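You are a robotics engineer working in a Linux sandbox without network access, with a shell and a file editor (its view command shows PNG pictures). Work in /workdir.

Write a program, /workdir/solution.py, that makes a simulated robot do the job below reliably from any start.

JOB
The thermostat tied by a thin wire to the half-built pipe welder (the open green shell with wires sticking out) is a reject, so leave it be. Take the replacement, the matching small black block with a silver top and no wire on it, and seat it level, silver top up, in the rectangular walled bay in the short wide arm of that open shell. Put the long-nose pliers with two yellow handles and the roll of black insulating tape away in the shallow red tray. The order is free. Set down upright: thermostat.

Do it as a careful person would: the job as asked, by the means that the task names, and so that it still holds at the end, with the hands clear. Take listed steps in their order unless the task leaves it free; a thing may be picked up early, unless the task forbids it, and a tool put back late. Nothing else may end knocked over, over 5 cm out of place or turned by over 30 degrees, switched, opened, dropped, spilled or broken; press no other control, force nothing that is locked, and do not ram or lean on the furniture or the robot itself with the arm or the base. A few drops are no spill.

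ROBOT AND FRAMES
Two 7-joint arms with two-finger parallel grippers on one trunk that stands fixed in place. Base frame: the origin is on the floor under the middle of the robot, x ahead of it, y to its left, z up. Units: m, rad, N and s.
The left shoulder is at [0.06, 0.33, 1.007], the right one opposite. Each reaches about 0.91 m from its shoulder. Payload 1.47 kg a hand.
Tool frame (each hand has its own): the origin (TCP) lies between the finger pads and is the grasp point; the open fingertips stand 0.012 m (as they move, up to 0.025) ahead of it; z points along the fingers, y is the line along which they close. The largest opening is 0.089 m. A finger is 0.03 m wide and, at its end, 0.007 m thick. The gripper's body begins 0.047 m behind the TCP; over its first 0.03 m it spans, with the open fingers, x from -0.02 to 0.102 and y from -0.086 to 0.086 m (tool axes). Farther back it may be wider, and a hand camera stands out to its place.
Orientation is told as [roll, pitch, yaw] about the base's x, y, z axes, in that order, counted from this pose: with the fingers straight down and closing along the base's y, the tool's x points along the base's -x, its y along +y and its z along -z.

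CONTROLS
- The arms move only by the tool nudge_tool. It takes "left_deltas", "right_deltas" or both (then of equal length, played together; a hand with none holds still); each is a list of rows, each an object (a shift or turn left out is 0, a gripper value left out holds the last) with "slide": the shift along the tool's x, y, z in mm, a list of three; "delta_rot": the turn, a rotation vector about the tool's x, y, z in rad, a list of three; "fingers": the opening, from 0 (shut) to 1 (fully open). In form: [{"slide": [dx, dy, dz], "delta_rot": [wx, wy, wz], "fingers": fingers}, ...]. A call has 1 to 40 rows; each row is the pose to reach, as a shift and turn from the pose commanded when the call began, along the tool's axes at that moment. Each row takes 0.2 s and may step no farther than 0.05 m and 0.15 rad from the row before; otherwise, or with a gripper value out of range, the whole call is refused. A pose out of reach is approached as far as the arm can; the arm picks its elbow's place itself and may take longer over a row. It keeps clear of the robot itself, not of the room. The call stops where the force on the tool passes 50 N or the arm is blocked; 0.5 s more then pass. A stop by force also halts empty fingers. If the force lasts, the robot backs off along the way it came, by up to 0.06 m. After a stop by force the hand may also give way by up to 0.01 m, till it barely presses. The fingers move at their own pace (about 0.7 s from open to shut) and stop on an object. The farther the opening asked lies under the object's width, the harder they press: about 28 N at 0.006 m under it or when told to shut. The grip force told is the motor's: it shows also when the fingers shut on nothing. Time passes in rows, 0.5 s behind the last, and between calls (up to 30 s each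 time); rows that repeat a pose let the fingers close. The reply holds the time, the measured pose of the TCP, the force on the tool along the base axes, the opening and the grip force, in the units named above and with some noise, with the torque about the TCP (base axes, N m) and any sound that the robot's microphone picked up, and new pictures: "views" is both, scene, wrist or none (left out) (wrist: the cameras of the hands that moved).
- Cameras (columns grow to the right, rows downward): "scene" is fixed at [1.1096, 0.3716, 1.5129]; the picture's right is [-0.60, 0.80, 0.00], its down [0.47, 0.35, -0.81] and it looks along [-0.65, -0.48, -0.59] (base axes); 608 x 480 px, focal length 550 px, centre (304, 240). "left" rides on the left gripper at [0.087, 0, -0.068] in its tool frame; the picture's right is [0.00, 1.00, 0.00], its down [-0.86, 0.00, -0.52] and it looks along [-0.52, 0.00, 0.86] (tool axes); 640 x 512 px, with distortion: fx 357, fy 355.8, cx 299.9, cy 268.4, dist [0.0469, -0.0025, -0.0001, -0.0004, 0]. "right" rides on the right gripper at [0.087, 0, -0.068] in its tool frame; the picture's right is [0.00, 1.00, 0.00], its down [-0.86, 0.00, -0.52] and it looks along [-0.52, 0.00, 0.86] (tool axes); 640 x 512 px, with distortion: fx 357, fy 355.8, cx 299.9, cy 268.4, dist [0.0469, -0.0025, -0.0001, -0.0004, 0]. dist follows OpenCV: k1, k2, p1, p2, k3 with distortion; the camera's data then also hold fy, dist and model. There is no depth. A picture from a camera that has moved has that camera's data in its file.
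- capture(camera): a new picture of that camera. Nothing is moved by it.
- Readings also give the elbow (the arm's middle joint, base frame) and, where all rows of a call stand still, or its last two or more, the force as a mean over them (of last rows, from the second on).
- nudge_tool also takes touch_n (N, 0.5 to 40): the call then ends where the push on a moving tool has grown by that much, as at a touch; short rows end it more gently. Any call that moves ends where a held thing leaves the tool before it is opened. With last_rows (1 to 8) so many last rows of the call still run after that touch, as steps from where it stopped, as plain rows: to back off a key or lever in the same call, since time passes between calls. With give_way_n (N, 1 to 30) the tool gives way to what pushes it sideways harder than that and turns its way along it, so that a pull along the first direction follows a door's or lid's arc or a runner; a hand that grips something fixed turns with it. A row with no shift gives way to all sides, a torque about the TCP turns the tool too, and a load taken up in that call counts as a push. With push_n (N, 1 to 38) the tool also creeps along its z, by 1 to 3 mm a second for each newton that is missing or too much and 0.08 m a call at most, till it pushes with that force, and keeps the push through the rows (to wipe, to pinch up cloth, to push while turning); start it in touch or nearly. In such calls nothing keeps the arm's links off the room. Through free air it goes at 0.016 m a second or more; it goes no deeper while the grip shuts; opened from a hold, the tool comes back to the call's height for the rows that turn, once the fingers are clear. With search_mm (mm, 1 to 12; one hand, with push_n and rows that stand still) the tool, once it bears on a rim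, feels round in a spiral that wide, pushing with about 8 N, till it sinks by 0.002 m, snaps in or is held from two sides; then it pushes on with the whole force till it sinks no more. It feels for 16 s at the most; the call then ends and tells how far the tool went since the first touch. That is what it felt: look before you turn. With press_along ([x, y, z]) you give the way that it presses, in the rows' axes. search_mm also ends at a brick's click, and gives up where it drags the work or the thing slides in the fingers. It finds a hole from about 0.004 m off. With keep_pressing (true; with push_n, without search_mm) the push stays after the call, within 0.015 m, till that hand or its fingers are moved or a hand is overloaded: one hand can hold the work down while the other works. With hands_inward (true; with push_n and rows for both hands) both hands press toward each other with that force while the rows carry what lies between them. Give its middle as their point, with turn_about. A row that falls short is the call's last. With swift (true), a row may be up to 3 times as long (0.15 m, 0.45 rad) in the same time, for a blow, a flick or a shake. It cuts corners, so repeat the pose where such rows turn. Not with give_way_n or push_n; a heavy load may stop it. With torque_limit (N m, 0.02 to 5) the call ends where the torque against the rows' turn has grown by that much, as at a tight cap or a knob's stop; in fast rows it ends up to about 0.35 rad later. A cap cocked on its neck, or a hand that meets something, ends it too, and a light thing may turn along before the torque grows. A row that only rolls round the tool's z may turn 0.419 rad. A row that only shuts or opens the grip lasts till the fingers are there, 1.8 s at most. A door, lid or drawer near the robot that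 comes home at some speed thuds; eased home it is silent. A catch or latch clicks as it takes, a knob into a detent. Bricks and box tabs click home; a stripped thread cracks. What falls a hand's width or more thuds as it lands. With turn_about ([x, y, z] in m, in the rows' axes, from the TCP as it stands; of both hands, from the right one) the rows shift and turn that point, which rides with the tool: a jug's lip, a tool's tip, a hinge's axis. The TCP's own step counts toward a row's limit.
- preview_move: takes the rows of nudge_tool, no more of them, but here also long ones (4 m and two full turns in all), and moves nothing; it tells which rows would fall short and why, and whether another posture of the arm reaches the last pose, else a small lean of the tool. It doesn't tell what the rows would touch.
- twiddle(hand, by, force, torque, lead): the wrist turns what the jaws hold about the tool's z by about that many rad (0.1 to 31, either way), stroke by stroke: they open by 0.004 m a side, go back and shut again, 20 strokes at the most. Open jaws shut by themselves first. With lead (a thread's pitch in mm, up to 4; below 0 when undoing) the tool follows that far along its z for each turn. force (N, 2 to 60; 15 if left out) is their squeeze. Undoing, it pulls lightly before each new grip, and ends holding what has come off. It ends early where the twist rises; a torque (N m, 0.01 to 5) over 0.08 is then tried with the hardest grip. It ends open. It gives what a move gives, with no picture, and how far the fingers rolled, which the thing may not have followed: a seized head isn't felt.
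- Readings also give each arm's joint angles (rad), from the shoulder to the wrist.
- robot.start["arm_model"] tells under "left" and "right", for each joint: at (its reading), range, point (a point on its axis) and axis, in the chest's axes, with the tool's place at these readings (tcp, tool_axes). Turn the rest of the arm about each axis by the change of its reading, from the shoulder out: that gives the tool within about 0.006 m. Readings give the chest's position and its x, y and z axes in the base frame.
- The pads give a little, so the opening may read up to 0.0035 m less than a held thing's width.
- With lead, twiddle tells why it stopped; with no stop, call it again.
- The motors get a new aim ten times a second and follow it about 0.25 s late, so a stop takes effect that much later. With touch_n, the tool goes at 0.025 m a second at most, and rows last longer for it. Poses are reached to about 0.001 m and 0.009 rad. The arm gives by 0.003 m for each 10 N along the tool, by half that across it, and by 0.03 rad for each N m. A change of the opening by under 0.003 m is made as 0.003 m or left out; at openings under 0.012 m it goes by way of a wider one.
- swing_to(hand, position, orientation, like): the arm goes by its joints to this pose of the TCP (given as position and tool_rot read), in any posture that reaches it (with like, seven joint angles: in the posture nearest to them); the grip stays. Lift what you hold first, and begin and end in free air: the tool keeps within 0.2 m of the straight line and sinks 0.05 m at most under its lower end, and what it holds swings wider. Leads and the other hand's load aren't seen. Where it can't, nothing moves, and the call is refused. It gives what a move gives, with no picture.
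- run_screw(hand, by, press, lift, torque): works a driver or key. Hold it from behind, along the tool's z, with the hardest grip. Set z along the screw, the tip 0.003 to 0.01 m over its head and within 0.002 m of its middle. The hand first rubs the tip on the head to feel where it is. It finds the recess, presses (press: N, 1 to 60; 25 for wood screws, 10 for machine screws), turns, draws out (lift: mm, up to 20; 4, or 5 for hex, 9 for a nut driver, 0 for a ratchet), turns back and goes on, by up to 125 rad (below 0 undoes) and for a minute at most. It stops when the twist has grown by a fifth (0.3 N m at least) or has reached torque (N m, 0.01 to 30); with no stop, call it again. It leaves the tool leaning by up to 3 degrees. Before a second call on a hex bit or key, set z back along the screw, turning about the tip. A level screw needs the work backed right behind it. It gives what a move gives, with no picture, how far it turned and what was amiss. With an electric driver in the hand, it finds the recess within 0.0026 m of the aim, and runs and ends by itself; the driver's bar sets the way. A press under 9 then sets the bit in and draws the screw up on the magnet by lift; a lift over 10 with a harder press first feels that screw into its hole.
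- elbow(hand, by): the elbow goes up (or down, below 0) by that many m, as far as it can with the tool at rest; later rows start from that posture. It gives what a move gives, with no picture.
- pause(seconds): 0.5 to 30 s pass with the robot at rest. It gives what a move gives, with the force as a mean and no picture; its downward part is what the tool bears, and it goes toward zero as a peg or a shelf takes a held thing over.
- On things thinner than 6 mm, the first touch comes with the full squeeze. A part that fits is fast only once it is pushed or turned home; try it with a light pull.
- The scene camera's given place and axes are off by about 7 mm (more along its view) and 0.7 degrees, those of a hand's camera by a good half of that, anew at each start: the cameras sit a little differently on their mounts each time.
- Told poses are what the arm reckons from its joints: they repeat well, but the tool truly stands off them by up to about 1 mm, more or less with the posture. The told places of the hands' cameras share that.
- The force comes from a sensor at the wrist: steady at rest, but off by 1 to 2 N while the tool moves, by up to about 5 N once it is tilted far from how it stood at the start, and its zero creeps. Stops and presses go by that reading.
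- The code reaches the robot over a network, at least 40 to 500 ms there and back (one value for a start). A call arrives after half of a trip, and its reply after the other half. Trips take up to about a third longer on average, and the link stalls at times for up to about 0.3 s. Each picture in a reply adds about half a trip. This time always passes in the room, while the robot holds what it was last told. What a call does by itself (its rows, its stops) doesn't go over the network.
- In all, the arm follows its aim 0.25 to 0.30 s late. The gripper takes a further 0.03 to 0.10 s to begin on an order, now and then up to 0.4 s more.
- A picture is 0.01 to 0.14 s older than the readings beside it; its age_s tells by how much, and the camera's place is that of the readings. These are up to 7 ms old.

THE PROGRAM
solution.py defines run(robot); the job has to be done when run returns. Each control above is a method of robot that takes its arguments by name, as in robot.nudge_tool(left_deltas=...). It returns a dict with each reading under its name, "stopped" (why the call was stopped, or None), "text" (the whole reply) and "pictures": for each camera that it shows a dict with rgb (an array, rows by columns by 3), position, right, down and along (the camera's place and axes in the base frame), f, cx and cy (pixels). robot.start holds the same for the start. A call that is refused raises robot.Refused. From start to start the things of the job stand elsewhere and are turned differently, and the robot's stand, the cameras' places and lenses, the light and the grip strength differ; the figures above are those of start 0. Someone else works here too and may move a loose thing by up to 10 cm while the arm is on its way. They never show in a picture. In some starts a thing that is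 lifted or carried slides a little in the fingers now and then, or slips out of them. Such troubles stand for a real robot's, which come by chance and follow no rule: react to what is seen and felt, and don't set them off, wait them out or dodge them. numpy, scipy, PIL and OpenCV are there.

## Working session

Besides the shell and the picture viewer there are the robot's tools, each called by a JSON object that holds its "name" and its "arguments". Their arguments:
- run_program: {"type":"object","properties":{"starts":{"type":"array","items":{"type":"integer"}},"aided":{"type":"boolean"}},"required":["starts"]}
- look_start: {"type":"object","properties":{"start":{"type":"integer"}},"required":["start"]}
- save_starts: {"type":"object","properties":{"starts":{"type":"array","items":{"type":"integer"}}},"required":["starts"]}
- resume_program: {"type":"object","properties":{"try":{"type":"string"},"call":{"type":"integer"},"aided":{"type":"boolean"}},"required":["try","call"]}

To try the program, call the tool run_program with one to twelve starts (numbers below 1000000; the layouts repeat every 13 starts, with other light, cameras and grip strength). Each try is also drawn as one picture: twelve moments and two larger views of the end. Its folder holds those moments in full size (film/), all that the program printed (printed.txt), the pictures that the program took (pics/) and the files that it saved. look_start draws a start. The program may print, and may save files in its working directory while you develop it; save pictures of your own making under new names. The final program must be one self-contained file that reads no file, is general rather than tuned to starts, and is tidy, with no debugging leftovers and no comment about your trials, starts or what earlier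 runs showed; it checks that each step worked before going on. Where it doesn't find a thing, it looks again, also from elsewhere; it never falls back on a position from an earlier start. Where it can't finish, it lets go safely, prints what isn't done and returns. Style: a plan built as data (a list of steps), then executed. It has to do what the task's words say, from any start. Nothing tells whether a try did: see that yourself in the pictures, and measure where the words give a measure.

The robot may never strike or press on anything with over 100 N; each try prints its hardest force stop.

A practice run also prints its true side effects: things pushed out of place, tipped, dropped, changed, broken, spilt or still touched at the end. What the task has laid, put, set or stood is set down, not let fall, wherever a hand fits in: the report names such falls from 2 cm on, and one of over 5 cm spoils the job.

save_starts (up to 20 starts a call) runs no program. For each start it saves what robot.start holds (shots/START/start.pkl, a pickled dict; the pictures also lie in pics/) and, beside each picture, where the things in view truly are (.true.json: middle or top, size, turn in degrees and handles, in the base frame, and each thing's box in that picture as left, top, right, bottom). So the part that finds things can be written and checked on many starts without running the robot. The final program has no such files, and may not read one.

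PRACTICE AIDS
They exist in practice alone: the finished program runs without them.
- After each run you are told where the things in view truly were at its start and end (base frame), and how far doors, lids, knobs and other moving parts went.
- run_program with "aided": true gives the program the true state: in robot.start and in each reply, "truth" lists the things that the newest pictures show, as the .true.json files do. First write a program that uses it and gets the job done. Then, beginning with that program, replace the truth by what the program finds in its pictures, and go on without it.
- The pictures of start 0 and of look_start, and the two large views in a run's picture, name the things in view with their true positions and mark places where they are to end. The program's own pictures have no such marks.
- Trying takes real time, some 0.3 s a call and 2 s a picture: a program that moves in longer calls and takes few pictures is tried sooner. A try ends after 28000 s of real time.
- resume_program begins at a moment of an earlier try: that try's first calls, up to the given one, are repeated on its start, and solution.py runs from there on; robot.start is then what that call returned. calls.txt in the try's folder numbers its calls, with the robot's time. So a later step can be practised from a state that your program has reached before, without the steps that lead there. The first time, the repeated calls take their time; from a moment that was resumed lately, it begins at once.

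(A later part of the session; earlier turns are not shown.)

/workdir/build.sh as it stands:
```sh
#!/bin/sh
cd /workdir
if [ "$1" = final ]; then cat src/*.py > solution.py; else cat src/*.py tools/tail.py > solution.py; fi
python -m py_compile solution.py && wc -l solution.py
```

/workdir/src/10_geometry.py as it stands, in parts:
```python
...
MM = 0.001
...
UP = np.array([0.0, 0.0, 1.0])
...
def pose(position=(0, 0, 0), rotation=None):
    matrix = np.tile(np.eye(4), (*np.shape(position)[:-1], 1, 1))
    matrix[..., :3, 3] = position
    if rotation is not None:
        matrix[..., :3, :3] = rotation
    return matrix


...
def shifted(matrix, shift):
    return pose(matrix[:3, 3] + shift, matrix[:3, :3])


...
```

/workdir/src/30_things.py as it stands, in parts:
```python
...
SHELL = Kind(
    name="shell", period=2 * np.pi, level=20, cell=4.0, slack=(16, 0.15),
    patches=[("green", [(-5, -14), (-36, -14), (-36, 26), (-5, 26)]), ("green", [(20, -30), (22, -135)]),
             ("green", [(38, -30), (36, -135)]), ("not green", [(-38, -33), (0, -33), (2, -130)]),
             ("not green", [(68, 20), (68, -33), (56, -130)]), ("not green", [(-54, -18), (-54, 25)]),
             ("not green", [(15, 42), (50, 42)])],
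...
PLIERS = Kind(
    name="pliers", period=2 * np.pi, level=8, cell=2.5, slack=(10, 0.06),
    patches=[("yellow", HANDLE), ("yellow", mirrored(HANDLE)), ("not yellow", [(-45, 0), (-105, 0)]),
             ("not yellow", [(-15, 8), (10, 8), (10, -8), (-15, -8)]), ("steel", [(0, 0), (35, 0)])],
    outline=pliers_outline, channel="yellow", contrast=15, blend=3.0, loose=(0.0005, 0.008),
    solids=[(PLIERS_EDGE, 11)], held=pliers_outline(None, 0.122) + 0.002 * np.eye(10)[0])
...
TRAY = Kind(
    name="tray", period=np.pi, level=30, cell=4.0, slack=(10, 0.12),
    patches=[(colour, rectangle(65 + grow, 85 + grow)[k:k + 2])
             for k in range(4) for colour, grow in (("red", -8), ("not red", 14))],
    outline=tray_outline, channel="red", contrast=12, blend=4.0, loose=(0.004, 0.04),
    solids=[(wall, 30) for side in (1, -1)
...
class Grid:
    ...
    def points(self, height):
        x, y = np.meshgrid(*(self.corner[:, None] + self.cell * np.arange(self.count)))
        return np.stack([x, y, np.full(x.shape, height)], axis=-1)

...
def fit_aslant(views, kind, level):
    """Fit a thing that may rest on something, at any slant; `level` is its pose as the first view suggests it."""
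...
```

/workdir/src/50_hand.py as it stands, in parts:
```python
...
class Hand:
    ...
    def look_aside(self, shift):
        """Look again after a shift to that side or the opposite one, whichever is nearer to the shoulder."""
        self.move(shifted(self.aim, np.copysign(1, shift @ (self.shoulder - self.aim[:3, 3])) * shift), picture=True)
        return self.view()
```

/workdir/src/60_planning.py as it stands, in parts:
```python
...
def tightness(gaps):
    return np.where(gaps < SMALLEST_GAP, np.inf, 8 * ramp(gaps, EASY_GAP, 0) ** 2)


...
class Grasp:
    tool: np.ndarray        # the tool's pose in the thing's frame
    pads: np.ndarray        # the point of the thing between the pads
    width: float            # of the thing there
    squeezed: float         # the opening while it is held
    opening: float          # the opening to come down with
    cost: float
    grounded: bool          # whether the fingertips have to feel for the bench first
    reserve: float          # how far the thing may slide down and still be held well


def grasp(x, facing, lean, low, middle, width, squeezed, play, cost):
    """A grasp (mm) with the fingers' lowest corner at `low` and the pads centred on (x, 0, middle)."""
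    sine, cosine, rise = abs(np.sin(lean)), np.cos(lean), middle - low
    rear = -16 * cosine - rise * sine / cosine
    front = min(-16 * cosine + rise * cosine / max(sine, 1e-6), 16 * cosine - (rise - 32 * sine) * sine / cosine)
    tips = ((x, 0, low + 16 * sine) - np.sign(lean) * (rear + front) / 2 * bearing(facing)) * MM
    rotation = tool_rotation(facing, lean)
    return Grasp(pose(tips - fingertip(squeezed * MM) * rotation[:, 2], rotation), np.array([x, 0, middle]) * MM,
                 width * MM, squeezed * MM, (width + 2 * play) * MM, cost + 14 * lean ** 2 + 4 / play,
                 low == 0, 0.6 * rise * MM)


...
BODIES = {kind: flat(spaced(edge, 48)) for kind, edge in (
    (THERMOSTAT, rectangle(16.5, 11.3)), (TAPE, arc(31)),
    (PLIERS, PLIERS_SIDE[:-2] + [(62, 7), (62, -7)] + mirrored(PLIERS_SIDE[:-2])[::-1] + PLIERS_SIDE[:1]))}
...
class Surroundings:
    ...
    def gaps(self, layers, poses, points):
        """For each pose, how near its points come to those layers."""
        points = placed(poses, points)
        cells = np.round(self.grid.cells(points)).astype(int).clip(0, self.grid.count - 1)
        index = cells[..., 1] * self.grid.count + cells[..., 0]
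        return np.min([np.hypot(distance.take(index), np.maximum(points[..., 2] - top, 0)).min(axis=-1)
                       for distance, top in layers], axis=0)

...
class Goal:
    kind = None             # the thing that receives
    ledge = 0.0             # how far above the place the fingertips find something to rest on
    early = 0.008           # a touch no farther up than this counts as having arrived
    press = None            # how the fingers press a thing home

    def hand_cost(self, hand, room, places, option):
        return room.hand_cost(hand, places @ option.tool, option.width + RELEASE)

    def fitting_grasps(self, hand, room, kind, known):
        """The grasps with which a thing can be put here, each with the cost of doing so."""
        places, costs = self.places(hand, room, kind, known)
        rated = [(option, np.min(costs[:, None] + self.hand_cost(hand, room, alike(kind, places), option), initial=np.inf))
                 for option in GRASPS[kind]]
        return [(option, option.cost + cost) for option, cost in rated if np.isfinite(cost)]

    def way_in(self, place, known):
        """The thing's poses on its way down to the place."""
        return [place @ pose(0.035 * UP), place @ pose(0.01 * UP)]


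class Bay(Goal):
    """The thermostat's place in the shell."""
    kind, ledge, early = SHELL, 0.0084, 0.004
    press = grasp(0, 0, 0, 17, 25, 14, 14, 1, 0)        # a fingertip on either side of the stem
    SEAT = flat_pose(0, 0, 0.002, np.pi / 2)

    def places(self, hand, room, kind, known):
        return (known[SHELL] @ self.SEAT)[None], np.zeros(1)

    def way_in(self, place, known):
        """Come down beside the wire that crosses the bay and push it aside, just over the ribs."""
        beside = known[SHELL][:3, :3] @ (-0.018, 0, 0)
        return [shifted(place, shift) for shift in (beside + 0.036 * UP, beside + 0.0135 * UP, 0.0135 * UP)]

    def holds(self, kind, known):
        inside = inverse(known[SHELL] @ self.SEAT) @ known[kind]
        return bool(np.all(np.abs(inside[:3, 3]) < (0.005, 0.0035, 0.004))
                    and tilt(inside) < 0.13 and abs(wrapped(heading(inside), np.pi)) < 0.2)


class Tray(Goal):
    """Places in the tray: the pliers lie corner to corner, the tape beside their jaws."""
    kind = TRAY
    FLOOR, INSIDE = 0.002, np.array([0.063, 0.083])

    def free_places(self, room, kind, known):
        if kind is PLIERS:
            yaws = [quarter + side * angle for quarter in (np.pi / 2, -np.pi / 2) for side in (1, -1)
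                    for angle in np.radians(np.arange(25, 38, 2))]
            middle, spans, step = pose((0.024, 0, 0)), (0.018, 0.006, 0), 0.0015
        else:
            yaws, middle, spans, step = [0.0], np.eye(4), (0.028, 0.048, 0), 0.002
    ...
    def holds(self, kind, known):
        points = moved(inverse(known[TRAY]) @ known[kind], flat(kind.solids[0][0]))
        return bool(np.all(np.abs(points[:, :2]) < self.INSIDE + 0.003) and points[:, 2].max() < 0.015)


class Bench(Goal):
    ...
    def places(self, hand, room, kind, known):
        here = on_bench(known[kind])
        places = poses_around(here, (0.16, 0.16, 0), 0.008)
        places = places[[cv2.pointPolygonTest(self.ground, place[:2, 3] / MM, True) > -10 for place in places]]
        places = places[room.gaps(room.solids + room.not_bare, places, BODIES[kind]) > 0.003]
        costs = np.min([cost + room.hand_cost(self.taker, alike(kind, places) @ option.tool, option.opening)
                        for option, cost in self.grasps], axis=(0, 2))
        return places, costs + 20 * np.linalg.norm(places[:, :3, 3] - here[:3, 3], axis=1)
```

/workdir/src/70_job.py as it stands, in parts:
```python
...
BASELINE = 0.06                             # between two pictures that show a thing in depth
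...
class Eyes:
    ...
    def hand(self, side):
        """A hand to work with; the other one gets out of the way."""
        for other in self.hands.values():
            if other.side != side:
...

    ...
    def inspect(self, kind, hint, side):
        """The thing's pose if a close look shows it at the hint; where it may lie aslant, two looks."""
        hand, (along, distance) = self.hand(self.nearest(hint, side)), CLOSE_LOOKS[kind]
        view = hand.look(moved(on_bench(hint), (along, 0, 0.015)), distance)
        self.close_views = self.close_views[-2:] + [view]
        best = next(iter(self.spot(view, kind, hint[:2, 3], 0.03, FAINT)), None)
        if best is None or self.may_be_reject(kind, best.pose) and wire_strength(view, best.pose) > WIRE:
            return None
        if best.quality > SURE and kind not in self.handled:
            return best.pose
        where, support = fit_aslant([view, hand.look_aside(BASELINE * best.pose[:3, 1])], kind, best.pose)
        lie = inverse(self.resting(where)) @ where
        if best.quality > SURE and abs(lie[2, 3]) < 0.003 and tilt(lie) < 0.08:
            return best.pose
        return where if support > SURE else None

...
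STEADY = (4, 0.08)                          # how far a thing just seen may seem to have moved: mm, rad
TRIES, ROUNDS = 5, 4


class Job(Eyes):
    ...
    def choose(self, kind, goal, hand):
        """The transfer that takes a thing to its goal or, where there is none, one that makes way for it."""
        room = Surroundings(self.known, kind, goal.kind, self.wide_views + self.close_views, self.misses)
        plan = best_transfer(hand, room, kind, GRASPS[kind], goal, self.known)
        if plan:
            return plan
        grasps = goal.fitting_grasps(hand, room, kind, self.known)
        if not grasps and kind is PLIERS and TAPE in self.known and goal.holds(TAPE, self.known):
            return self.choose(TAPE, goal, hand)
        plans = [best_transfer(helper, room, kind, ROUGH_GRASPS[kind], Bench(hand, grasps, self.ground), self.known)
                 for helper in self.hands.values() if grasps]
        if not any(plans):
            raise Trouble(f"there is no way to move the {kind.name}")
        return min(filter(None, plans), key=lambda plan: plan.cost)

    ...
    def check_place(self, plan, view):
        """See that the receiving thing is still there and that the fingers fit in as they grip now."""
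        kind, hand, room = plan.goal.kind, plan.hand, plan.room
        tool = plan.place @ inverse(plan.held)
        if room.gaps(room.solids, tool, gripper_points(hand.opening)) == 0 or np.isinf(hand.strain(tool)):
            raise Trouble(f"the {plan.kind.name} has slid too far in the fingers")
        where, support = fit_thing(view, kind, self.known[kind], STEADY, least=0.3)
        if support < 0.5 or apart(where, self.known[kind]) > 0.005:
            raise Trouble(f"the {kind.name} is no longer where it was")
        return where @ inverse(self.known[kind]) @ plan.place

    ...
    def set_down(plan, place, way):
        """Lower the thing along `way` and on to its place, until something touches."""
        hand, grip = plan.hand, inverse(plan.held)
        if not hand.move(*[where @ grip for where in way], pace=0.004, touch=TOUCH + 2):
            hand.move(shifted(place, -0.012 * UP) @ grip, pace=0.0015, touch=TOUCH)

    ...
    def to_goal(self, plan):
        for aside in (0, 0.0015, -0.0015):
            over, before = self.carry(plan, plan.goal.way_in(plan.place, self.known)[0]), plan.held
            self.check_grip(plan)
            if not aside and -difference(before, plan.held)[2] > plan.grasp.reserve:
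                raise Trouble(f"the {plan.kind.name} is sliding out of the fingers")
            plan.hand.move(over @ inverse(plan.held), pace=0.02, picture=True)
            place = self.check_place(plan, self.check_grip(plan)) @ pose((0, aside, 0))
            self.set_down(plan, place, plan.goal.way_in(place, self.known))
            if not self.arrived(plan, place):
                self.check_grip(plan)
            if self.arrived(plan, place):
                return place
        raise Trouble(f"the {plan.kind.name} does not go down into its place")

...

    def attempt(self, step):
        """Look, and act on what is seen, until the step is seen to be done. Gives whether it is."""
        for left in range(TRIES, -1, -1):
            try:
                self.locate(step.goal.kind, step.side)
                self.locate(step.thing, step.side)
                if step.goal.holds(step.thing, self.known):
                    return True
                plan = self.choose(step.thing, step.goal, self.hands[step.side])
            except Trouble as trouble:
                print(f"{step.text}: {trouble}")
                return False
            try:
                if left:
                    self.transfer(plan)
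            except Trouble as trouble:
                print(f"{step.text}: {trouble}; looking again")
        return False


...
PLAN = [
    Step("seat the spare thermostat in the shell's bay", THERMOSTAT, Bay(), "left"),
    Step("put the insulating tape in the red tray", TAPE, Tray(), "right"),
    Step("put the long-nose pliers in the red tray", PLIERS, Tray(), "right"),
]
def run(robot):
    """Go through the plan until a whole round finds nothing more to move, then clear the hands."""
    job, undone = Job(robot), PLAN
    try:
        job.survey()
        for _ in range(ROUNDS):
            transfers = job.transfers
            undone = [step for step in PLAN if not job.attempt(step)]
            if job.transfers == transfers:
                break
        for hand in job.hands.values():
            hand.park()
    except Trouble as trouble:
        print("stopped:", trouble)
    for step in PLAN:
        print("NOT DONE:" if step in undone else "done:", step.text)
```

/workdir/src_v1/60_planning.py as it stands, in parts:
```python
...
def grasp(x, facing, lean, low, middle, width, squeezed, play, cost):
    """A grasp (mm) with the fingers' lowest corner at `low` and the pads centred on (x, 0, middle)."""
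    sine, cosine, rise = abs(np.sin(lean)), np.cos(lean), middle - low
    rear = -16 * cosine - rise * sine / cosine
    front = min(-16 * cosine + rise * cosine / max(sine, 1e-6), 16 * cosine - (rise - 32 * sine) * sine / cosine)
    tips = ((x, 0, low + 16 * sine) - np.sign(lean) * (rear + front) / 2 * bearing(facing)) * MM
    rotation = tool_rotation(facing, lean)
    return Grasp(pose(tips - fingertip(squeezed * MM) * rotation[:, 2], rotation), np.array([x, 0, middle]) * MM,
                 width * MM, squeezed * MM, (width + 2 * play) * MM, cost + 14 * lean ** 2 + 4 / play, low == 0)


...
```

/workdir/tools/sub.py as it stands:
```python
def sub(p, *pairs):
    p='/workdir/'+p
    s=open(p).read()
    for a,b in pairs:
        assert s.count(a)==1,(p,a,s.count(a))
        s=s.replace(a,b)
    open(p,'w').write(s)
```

View /workdir/view/a.png

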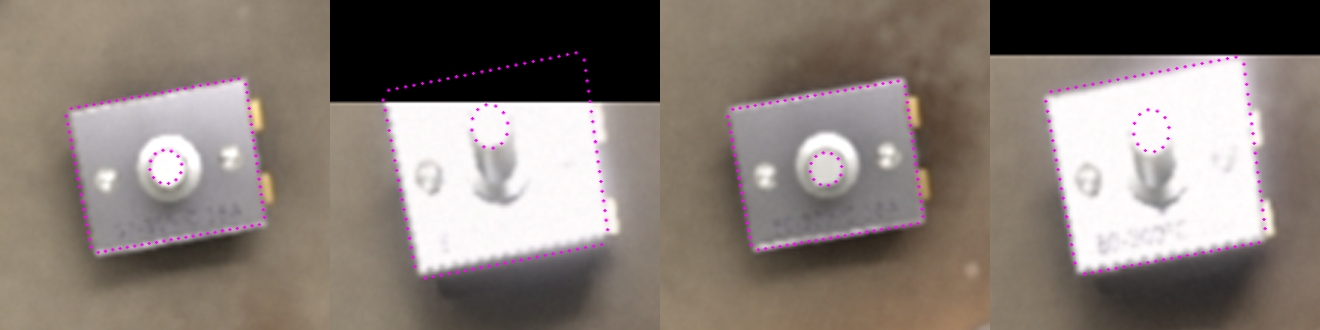

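```bash
cd /workdir && cat > /tmp/e1.py <<'E'
import sys; sys.path.insert(0,'tools')
from sub import sub
sub('src/60_planning.py',
("    reserve: float          # how far the thing may slide down and still be held well\n",""),
("""                 width * MM, squeezed * MM, (width + 2 * play) * MM, cost + 14 * lean ** 2 + 4 / play,
                 low == 0, 0.6 * rise * MM)""","""                 width * MM, squeezed * MM, (width + 2 * play) * MM, cost + 14 * lean ** 2 + 4 / play, low == 0)"""),
("""    early = 0.008           # a touch no farther up than this counts as having arrived
""","""    early = 0.008           # a touch no farther up than this counts as having arrived
    feel = 0.012            # how far below the place the hand goes on feeling for it
"""),
("kind, ledge, early = SHELL, 0.0084, 0.004","kind, ledge, early, feel = SHELL, 0.0084, 0.004, 0.003"),
("""    kind = TRAY
    FLOOR""","""    kind, early, feel = TRAY, 0.012, 0.001
    FLOOR"""),
("and points[:, 2].max() < 0.015)","and points[:, 2].mean() < 0.022)"),
("""        places = places[room.gaps(room.solids + room.not_bare, places, BODIES[kind]) > 0.003]
        costs = np.min(""","""        margins = tightness(room.gaps(room.solids + room.not_bare, places, BODIES[kind]) / 3)
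        places, margins = places[np.isfinite(margins)], margins[np.isfinite(margins)]
        costs = np.min("""),
("return places, costs + 20 *","return places, costs + margins + 20 *"),
)
sub('src/70_job.py',
("""        where, support = fit_aslant([view, hand.look_aside(BASELINE * best.pose[:3, 1])], kind, best.pose)
""","""        across = (best.pose if kind is PLIERS else hand.tool)[:3, 1]
        where, support = fit_aslant([view, hand.look_aside(BASELINE * across)], kind, best.pose)
"""),
("TRIES, ROUNDS = 5, 4\n","SLIDING = 0.005                             # a thing that slid this far in the lift is taken anew\n"),
("STEADY, least=0.3)","STEADY, least=0.1)"),
("shifted(place, -0.012 * UP) @ grip","shifted(place, -plan.goal.feel * UP) @ grip"),
("> plan.grasp.reserve:","> SLIDING:"),
("""    def attempt(self, step):
        \"\"\"Look, and act on what is seen, until the step is seen to be done. Gives whether it is.\"\"\"
        for left in range(TRIES, -1, -1):""","""    def attempt(self, step, tries):
        \"\"\"Look, and act on what is seen, until the step is seen to be done. Gives whether it is.\"\"\"
        for left in range(tries, -1, -1):"""),
("""                plan = self.choose(step.thing, step.goal, self.hands[step.side])
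""","""                plan = self.choose(step.thing, step.goal, self.hands[step.side]) if left else None
"""),
("                if left:\n","                if plan:\n"),
("""]


def run""","""]
TRIES = (6, 4, 3, 0)                        # for each step, in each round through the plan; the last round only looks


def run"""),
("""        for _ in range(ROUNDS):
            transfers = job.transfers
            undone = [step for step in PLAN if not job.attempt(step)]
            if job.transfers == transfers:
""","""        for tries in TRIES:
            transfers = job.transfers
            undone = [step for step in PLAN if not job.attempt(step, tries)]
            if job.transfers == transfers and not undone:
"""),
)
E
python /tmp/e1.py && ./build.sh
```

```text
1434 solution.py
```

{"name": "run_program", "arguments": {"starts": [24,28,27,30,33,38], "aided": true}}

```text
start 24: the program ran to its end; ended at 192 s after 67 calls; force stops 0; side effects: none; picture: runs/015_start24/film.png
truly, at the start (base frame, m): spare thermostat middle [0.637, 0.009, 0.815], turned -112.0 degrees; thermostat bay of the half-built welder top [0.632, 0.229, 0.802], turned -73.0 degrees; long-nose pliers middle [0.738, -0.078, 0.805], turned -176.0 degrees; thermostat tray middle [0.819, -0.167, 0.817], turned -90.0 degrees; insulating tape middle [0.912, -0.503, 0.811], turned 15.0 degrees; cord brown core middle [0.661, 0.207, 0.822]; black lamp link middle [0.655, 0.231, 0.813]; half-built pipe welder middle [0.639, 0.222, 0.82], turned -73.0 degrees; short red lamp lead middle [0.665, 0.247, 0.826]; rubber band middle [0.641, 0.295, 0.822]; short lead sleeve middle [0.669, 0.255, 0.829], turned -23.0 degrees; bubble wrap middle [0.638, 0.322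, 0.82], its own corners [[0.642, 0.369, 0.817], [0.662, 0.295, 0.827], [0.68, 0.283, 0.826], [0.65, 0.365, 0.809]], 44% lying open; long red lamp lead middle [0.702, 0.216, 0.825]; cord blue core middle [0.709, 0.197, 0.823]; taped sheet of dot stickers middle [0.582, 0.305, 0.754], its own corners [[0.568, 0.34, 0.72], [0.568, 0.27, 0.72], [0.598, 0.27, 0.788], [0.598, 0.34, 0.788]], 46% lying open; splice sleeve middle [0.718, 0.213, 0.827], turned -23.0 degrees
truly, at the end (base frame, m): spare thermostat middle [0.632, 0.228, 0.817], turned -75.0 degrees; thermostat bay of the half-built welder top [0.632, 0.229, 0.802], turned -73.0 degrees; long-nose pliers middle [0.814, -0.153, 0.809], turned -150.0 degrees; thermostat tray middle [0.82, -0.168, 0.815], turned -90.0 degrees; insulating tape middle [0.866, -0.185, 0.813], turned 4.0 degrees; bubble wrap middle [0.644, 0.496, 0.813], its own corners [[0.648, 0.451, 0.819], [0.612, 0.519, 0.822], [0.605, 0.514, 0.808], [0.642, 0.451, 0.808]], 39% lying open; taped sheet of dot stickers middle [0.587, 0.41, 0.768], its own corners [[0.577, 0.43, 0.748], [0.577, 0.39, 0.748], [0.598, 0.39, 0.788], [0.598, 0.43, 0.788]], 53% lying open; bubble wrap middle [0.638, 0.322, 0.82], its own corners [[0.642, 0.369, 0.817], [0.662, 0.295, 0.827], [0.68, 0.283, 0.826], [0.65, 0.365, 0.809]], 44% lying open; rubber band middle [0.641, 0.295, 0.822]; steel stand foot middle [0.672, 0.423, 0.809], turned -63.0 degrees; taped sheet of dot stickers middle [0.582, 0.305, 0.754], its own corners [[0.568, 0.34, 0.72], [0.568, 0.27, 0.72], [0.598, 0.27, 0.788], [0.598, 0.34, 0.788]], 46% lying open; half-built pipe welder middle [0.639, 0.222, 0.82], turned -73.0 degrees; wide sleeve middle [0.693, 0.394, 0.801], turned -33.0 degrees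; short lead sleeve middle [0.669, 0.255, 0.829], turned -22.0 degrees; short red lamp lead middle [0.665, 0.247, 0.826]; flat heat sink middle [0.718, 0.458, 0.808], turned 36.0 degrees
truly, parts that move: long-nose pliers moving arm turns from 0 (shut) to -14 (open) degrees: 0 at the start, -14 to 0 on the way, 0 at the end; finished welder dial turns from 0 (shut) to 240 (open) degrees: 0 at the start, 0 to 0 on the way, 0 at the end
done: seat the spare thermostat in the shell's bay
done: put the insulating tape in the red tray
done: put the long-nose pliers in the red tray

start 28: the program ran to its end; ended at 234 s after 72 calls; force stops 0; side effects: none; picture: runs/015_start28/film.png
truly, at the start (base frame, m): spare thermostat middle [0.532, 0.051, 0.815], turned -93.0 degrees; thermostat bay of the half-built welder top [0.532, 0.229, 0.802], turned -73.0 degrees; long-nose pliers middle [0.621, -0.081, 0.805], turned 179.0 degrees; thermostat tray middle [0.725, -0.209, 0.816], turned -19.0 degrees; insulating tape middle [0.569, -0.4, 0.809], turned -118.0 degrees; cord brown core middle [0.561, 0.207, 0.822]; black lamp link middle [0.555, 0.231, 0.813]; short red lamp lead middle [0.565, 0.247, 0.826]; short lead sleeve middle [0.569, 0.255, 0.829], turned -23.0 degrees; half-built pipe welder middle [0.539, 0.222, 0.82], turned -73.0 degrees; cord blue core middle [0.609, 0.197, 0.823]; long red lamp lead middle [0.602, 0.216, 0.825]; cord grommet middle [0.616, 0.106, 0.808], turned -76.0 degrees; splice sleeve middle [0.618, 0.213, 0.827], turned -23.0 degrees; rubber band middle [0.541, 0.295, 0.822]; long-nose pliers moving arm middle [0.593, -0.102, 0.805], turned to 0.0 degrees (shut 0.0, open -14.0)
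truly, at the end (base frame, m): spare thermostat middle [0.531, 0.226, 0.817], turned -73.0 degrees; thermostat bay of the half-built welder top [0.532, 0.229, 0.802], turned -73.0 degrees; long-nose pliers middle [0.71, -0.209, 0.813], turned -81.0 degrees; thermostat tray middle [0.727, -0.21, 0.815], turned -20.0 degrees; insulating tape middle [0.758, -0.185, 0.814], turned -93.0 degrees; rubber band middle [0.536, 0.521, 0.814]; bubble wrap middle [0.544, 0.497, 0.813], its own corners [[0.548, 0.451, 0.819], [0.512, 0.519, 0.822], [0.505, 0.514, 0.808], [0.542, 0.451, 0.808]], 39% lying open; wrapped heating plate middle [0.545, 0.504, 0.811], turned 118.0 degrees; bubble wrap middle [0.538, 0.322, 0.82], its own corners [[0.542, 0.369, 0.817], [0.562, 0.295, 0.827], [0.58, 0.283, 0.826], [0.55, 0.365, 0.809]], 44% lying open; steel stand foot middle [0.572, 0.423, 0.809], turned -63.0 degrees; taped sheet of dot stickers middle [0.487, 0.41, 0.768], its own corners [[0.477, 0.43, 0.748], [0.477, 0.39, 0.748], [0.498, 0.39, 0.788], [0.498, 0.43, 0.788]], 53% lying open; rubber band middle [0.541, 0.295, 0.822]; wide sleeve middle [0.593, 0.394, 0.801], turned -33.0 degrees; flat heat sink middle [0.6, 0.535, 0.808], turned 45.0 degrees; flat heat sink middle [0.618, 0.458, 0.808], turned 36.0 degrees; half-built pipe welder middle [0.539, 0.222, 0.82], turned -73.0 degrees
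truly, parts that move: long-nose pliers moving arm turns from 0 (shut) to -14 (open) degrees: 0 at the start, -14 to 0 on the way, 0 at the end; finished welder dial turns from 0 (shut) to 240 (open) degrees: 0 at the start, 0 to 0 on the way, 0 at the end
seat the spare thermostat in the shell's bay: the thermostat is no longer where it was; looking again
done: seat the spare thermostat in the shell's bay
done: put the insulating tape in the red tray
done: put the long-nose pliers in the red tray

start 27: the program ran to its end; ended at 227 s after 76 calls; force stops 0; side effects: none; picture: runs/015_start27/film.png
truly, at the start (base frame, m): spare thermostat middle [0.586, -0.013, 0.815], turned 55.0 degrees; thermostat bay of the half-built welder top [0.582, 0.229, 0.802], turned -73.0 degrees; long-nose pliers middle [0.642, -0.078, 0.805], turned -178.0 degrees; thermostat tray middle [0.8, -0.188, 0.818], turned -1.0 degrees; insulating tape middle [0.721, -0.316, 0.813], turned 125.0 degrees; long-nose pliers moving arm middle [0.615, -0.1, 0.805], turned to 0.0 degrees (shut 0.0, open -14.0); cord brown core middle [0.611, 0.207, 0.822]; short red lamp lead middle [0.615, 0.247, 0.826]; half-built pipe welder middle [0.589, 0.222, 0.82], turned -73.0 degrees; short lead sleeve middle [0.619, 0.255, 0.829], turned -23.0 degrees; rubber band middle [0.591, 0.295, 0.822]; long red lamp lead middle [0.652, 0.216, 0.825]; cord blue core middle [0.659, 0.197, 0.823]; bubble wrap middle [0.588, 0.322, 0.82], its own corners [[0.592, 0.369, 0.817], [0.612, 0.295, 0.827], [0.63, 0.283, 0.826], [0.6, 0.365, 0.809]], 44% lying open; splice sleeve middle [0.668, 0.213, 0.827], turned -23.0 degrees; finished welder flex middle [0.703, -0.347, 0.806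]
truly, at the end (base frame, m): spare thermostat middle [0.581, 0.226, 0.817], turned -74.0 degrees; thermostat bay of the half-built welder top [0.582, 0.229, 0.802], turned -73.0 degrees; long-nose pliers middle [0.797, -0.185, 0.814], turned -122.0 degrees; thermostat tray middle [0.8, -0.188, 0.818], turned -1.0 degrees; insulating tape middle [0.783, -0.148, 0.815], turned 134.0 degrees; taped sheet of dot stickers middle [0.537, 0.41, 0.768], its own corners [[0.527, 0.43, 0.748], [0.527, 0.39, 0.748], [0.548, 0.39, 0.788], [0.548, 0.43, 0.788]], 53% lying open; bubble wrap middle [0.588, 0.322, 0.82], its own corners [[0.592, 0.369, 0.817], [0.612, 0.295, 0.827], [0.63, 0.283, 0.826], [0.6, 0.365, 0.809]], 44% lying open; steel stand foot middle [0.622, 0.423, 0.809], turned -63.0 degrees; rubber band middle [0.591, 0.295, 0.822]; wide sleeve middle [0.643, 0.394, 0.801], turned -33.0 degrees; half-built pipe welder middle [0.589, 0.221, 0.82], turned -73.0 degrees; taped sheet of dot stickers middle [0.532, 0.305, 0.754], its own corners [[0.518, 0.34, 0.72], [0.518, 0.27, 0.72], [0.548, 0.27, 0.788], [0.548, 0.34, 0.788]], 46% lying open; short lead sleeve middle [0.619, 0.255, 0.829], turned -25.0 degrees; short red lamp lead middle [0.615, 0.247, 0.826]; solder wire middle [0.694, 0.425, 0.82]; black lamp link middle [0.605, 0.232, 0.813]
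truly, parts that move: long-nose pliers moving arm turns from 0 (shut) to -14 (open) degrees: 0 at the start, -14 to 0 on the way, 0 at the end
put the insulating tape in the red tray: the right arm stopped in row 6 (right hand): the held thing left the tool; the commanded pose is now the measured one; looking again
done: seat the spare thermostat in the shell's bay
done: put the insulating tape in the red tray
done: put the long-nose pliers in the red tray

start 30: the program ran to its end; ended at 191 s after 67 calls; force stops 0; side effects: none; picture: runs/015_start30/film.png
truly, at the start (base frame, m): spare thermostat middle [0.66, 0.03, 0.815], turned 73.0 degrees; thermostat bay of the half-built welder top [0.632, 0.279, 0.802], turned -73.0 degrees; long-nose pliers middle [0.692, -0.028, 0.805], turned -178.0 degrees; thermostat tray middle [0.818, -0.122, 0.817], turned -91.0 degrees; insulating tape middle [0.676, -0.203, 0.809], turned -59.0 degrees; cord brown core middle [0.661, 0.257, 0.822]; black lamp link middle [0.655, 0.281, 0.813]; short red lamp lead middle [0.664, 0.298, 0.826]; half-built pipe welder middle [0.639, 0.272, 0.82], turned -73.0 degrees; short lead sleeve middle [0.669, 0.305, 0.829], turned -23.0 degrees; rubber band middle [0.641, 0.345, 0.822]; long red lamp lead middle [0.702, 0.266, 0.825]; bubble wrap middle [0.638, 0.372, 0.82], its own corners [[0.642, 0.419, 0.817], [0.662, 0.345, 0.827], [0.68, 0.333, 0.826], [0.65, 0.415, 0.809]], 44% lying open; cord blue core middle [0.709, 0.247, 0.823]; splice sleeve middle [0.718, 0.263, 0.827], turned -23.0 degrees; thermostat capillary middle [0.703, 0.313, 0.823]
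truly, at the end (base frame, m): spare thermostat middle [0.631, 0.28, 0.817], turned 107.0 degrees; thermostat bay of the half-built welder top [0.632, 0.279, 0.802], turned -73.0 degrees; long-nose pliers middle [0.806, -0.114, 0.809], turned -143.0 degrees; thermostat tray middle [0.817, -0.122, 0.815], turned -91.0 degrees; insulating tape middle [0.863, -0.131, 0.813], turned -60.0 degrees; bubble wrap middle [0.638, 0.372, 0.82], its own corners [[0.642, 0.419, 0.817], [0.662, 0.345, 0.827], [0.68, 0.333, 0.826], [0.65, 0.415, 0.809]], 44% lying open; taped sheet of dot stickers middle [0.587, 0.461, 0.768], its own corners [[0.577, 0.481, 0.748], [0.577, 0.441, 0.748], [0.598, 0.441, 0.788], [0.598, 0.481, 0.788]], 53% lying open; rubber band middle [0.641, 0.345, 0.822]; bubble wrap middle [0.644, 0.547, 0.813], its own corners [[0.648, 0.501, 0.819], [0.612, 0.569, 0.822], [0.605, 0.564, 0.808], [0.642, 0.501, 0.808]], 39% lying open; rubber band middle [0.636, 0.571, 0.814]; wrapped heating plate middle [0.645, 0.554, 0.811], turned 118.0 degrees; steel stand foot middle [0.672, 0.473, 0.809], turned -63.0 degrees; taped sheet of dot stickers middle [0.582, 0.355, 0.754], its own corners [[0.568, 0.39, 0.72], [0.568, 0.32, 0.72], [0.598, 0.32, 0.788], [0.598, 0.39, 0.788]], 46% lying open; half-built pipe welder middle [0.639, 0.272, 0.82], turned -73.0 degrees; short lead sleeve middle [0.669, 0.305, 0.829], turned -25.0 degrees; short red lamp lead middle [0.665, 0.297, 0.826]
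truly, parts that move: long-nose pliers moving arm turns from 0 (shut) to -14 (open) degrees: 0 at the start, -14 to 0 on the way, -1.2 at the end; finished welder dial turns from 0 (shut) to 240 (open) degrees: 0 at the start, 0 to 0 on the way, 0 at the end
done: seat the spare thermostat in the shell's bay
done: put the insulating tape in the red tray
done: put the long-nose pliers in the red tray

start 33: the program ran to its end; ended at 293 s after 100 calls; force stops 0; side effects: none; picture: runs/015_start33/film.png
truly, at the start (base frame, m): spare thermostat middle [0.633, -0.05, 0.815], turned 75.0 degrees; thermostat bay of the half-built welder top [0.582, 0.179, 0.802], turned -73.0 degrees; long-nose pliers middle [0.731, -0.138, 0.805], turned -4.0 degrees; thermostat tray middle [0.768, -0.224, 0.817], turned -92.0 degrees; insulating tape middle [0.602, -0.255, 0.809], turned -144.0 degrees; cord brown core middle [0.611, 0.157, 0.822]; short red lamp lead middle [0.614, 0.197, 0.826]; half-built pipe welder middle [0.589, 0.172, 0.82], turned -73.0 degrees; rubber band middle [0.591, 0.245, 0.822]; short lead sleeve middle [0.619, 0.205, 0.829], turned -23.0 degrees; bubble wrap middle [0.588, 0.272, 0.82], its own corners [[0.592, 0.319, 0.817], [0.612, 0.245, 0.827], [0.63, 0.233, 0.826], [0.6, 0.315, 0.809]], 44% lying open; long red lamp lead middle [0.652, 0.166, 0.825]; cord blue core middle [0.659, 0.147, 0.823]; splice sleeve middle [0.668, 0.163, 0.827], turned -23.0 degrees; thermostat capillary middle [0.653, 0.213, 0.823]; taped sheet of dot stickers middle [0.532, 0.255, 0.754], its own corners [[0.518, 0.29, 0.72], [0.518, 0.22, 0.72], [0.548, 0.22, 0.788], [0.548, 0.29, 0.788]], 46% lying open
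truly, at the end (base frame, m): spare thermostat middle [0.581, 0.18, 0.817], turned 107.0 degrees; thermostat bay of the half-built welder top [0.582, 0.179, 0.802], turned -73.0 degrees; long-nose pliers middle [0.77, -0.247, 0.809], turned 28.0 degrees; thermostat tray middle [0.766, -0.227, 0.815], turned -91.0 degrees; insulating tape middle [0.73, -0.209, 0.813], turned -116.0 degrees; taped sheet of dot stickers middle [0.537, 0.36, 0.768], its own corners [[0.527, 0.38, 0.748], [0.527, 0.34, 0.748], [0.548, 0.34, 0.788], [0.548, 0.38, 0.788]], 53% lying open; bubble wrap middle [0.588, 0.272, 0.82], its own corners [[0.592, 0.319, 0.817], [0.612, 0.245, 0.827], [0.63, 0.233, 0.826], [0.6, 0.315, 0.809]], 44% lying open; rubber band middle [0.591, 0.245, 0.822]; solder wire middle [0.694, 0.375, 0.82]; taped sheet of dot stickers middle [0.532, 0.255, 0.754], its own corners [[0.518, 0.29, 0.72], [0.518, 0.22, 0.72], [0.548, 0.22, 0.788], [0.548, 0.29, 0.788]], 46% lying open; half-built pipe welder middle [0.589, 0.172, 0.82], turned -73.0 degrees; short lead sleeve middle [0.618, 0.205, 0.829], turned -25.0 degrees; finished welder flex middle [0.705, -0.397, 0.804]; short red lamp lead middle [0.615, 0.197, 0.826]; black lamp link middle [0.605, 0.182, 0.813]; thermostat capillary middle [0.653, 0.213, 0.823]
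truly, parts that move: long-nose pliers moving arm turns from 0 (shut) to -14 (open) degrees: 0 at the start, -14 to 0 on the way, 0 at the end; finished welder dial turns from 0 (shut) to 240 (open) degrees: 0 at the start, 0 to 0 on the way, 0 at the end
seat the spare thermostat in the shell's bay: the thermostat is no longer where it was; looking again
done: seat the spare thermostat in the shell's bay
done: put the insulating tape in the red tray
done: put the long-nose pliers in the red tray

start 38: the program ran to its end; ended at 594 s after 210 calls; force stops 0; side effects: lamp lead on the floor; lamp lead on the floor; lamp lead on the floor; lamp lead was pushed out of place; picture: runs/015_start38/film.png
truly, at the start (base frame, m): spare thermostat middle [0.627, -0.084, 0.815], turned 163.0 degrees; thermostat bay of the half-built welder top [0.632, 0.229, 0.802], turned -73.0 degrees; long-nose pliers middle [0.684, -0.035, 0.805], turned -176.0 degrees; thermostat tray middle [0.835, -0.197, 0.821], turned 20.0 degrees; insulating tape middle [0.651, -0.21, 0.809], turned 38.0 degrees; long-nose pliers moving arm middle [0.658, -0.058, 0.805], turned to 0.0 degrees (shut 0.0, open -14.0); cord brown core middle [0.667, 0.21, 0.823]; short red lamp lead middle [0.665, 0.247, 0.826]; half-built pipe welder middle [0.639, 0.222, 0.82], turned -73.0 degrees; short lead sleeve middle [0.669, 0.255, 0.829], turned -23.0 degrees; rubber band middle [0.641, 0.295, 0.822]
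truly, at the end (base frame, m): spare thermostat middle [0.626, 0.224, 0.821], turned 110.0 degrees; thermostat bay of the half-built welder top [0.627, 0.221, 0.802], turned -69.0 degrees; long-nose pliers middle [0.841, -0.186, 0.81], turned 145.0 degrees; thermostat tray middle [0.835, -0.196, 0.816], turned 20.0 degrees; insulating tape middle [0.829, -0.24, 0.822], turned -9.0 degrees; bubble wrap middle [0.632, 0.498, 0.815], its own corners [[0.626, 0.451, 0.817], [0.596, 0.522, 0.806], [0.592, 0.524, 0.807], [0.615, 0.455, 0.812]], 45% lying open; bubble wrap middle [0.622, 0.323, 0.818], its own corners [[0.622, 0.37, 0.817], [0.649, 0.298, 0.825], [0.667, 0.287, 0.817], [0.63, 0.368, 0.81]], 45% lying open; taped sheet of dot stickers middle [0.587, 0.41, 0.768], its own corners [[0.577, 0.43, 0.748], [0.577, 0.39, 0.748], [0.598, 0.39, 0.788], [0.598, 0.43, 0.788]], 53% lying open; rubber band middle [0.628, 0.297, 0.819]; steel stand foot middle [0.672, 0.423, 0.809], turned -63.0 degrees; taped sheet of dot stickers middle [0.582, 0.305, 0.754], its own corners [[0.568, 0.34, 0.72], [0.568, 0.27, 0.72], [0.598, 0.27, 0.788], [0.598, 0.34, 0.788]], 46% lying open; half-built pipe welder middle [0.635, 0.214, 0.82], turned -69.0 degrees; wide sleeve middle [0.693, 0.394, 0.801], turned -33.0 degrees; short lead sleeve middle [0.659, 0.254, 0.818], turned -3.0 degrees; flat heat sink middle [0.718, 0.458, 0.808], turned 36.0 degrees; short red lamp lead middle [0.655, 0.245, 0.817]
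truly, parts that move: long-nose pliers moving arm turns from 0 (shut) to -14 (open) degrees: 0 at the start, -14 to 0 on the way, 0 at the end; finished welder dial turns from 0 (shut) to 240 (open) degrees: 0 at the start, 0 to 0 on the way, 0 at the end; meter mode key slides from 0 (shut) to 2 (open) mm: -0 at the start, -0 to -0 on the way, -0 at the end
seat the spare thermostat in the shell's bay: the fingers did not close on the thermostat; looking again
seat the spare thermostat in the shell's bay: the shell is no longer where it was; looking again
seat the spare thermostat in the shell's bay: the left hand cannot look that far
done: seat the spare thermostat in the shell's bay
done: put the insulating tape in the red tray
done: put the long-nose pliers in the red tray
```

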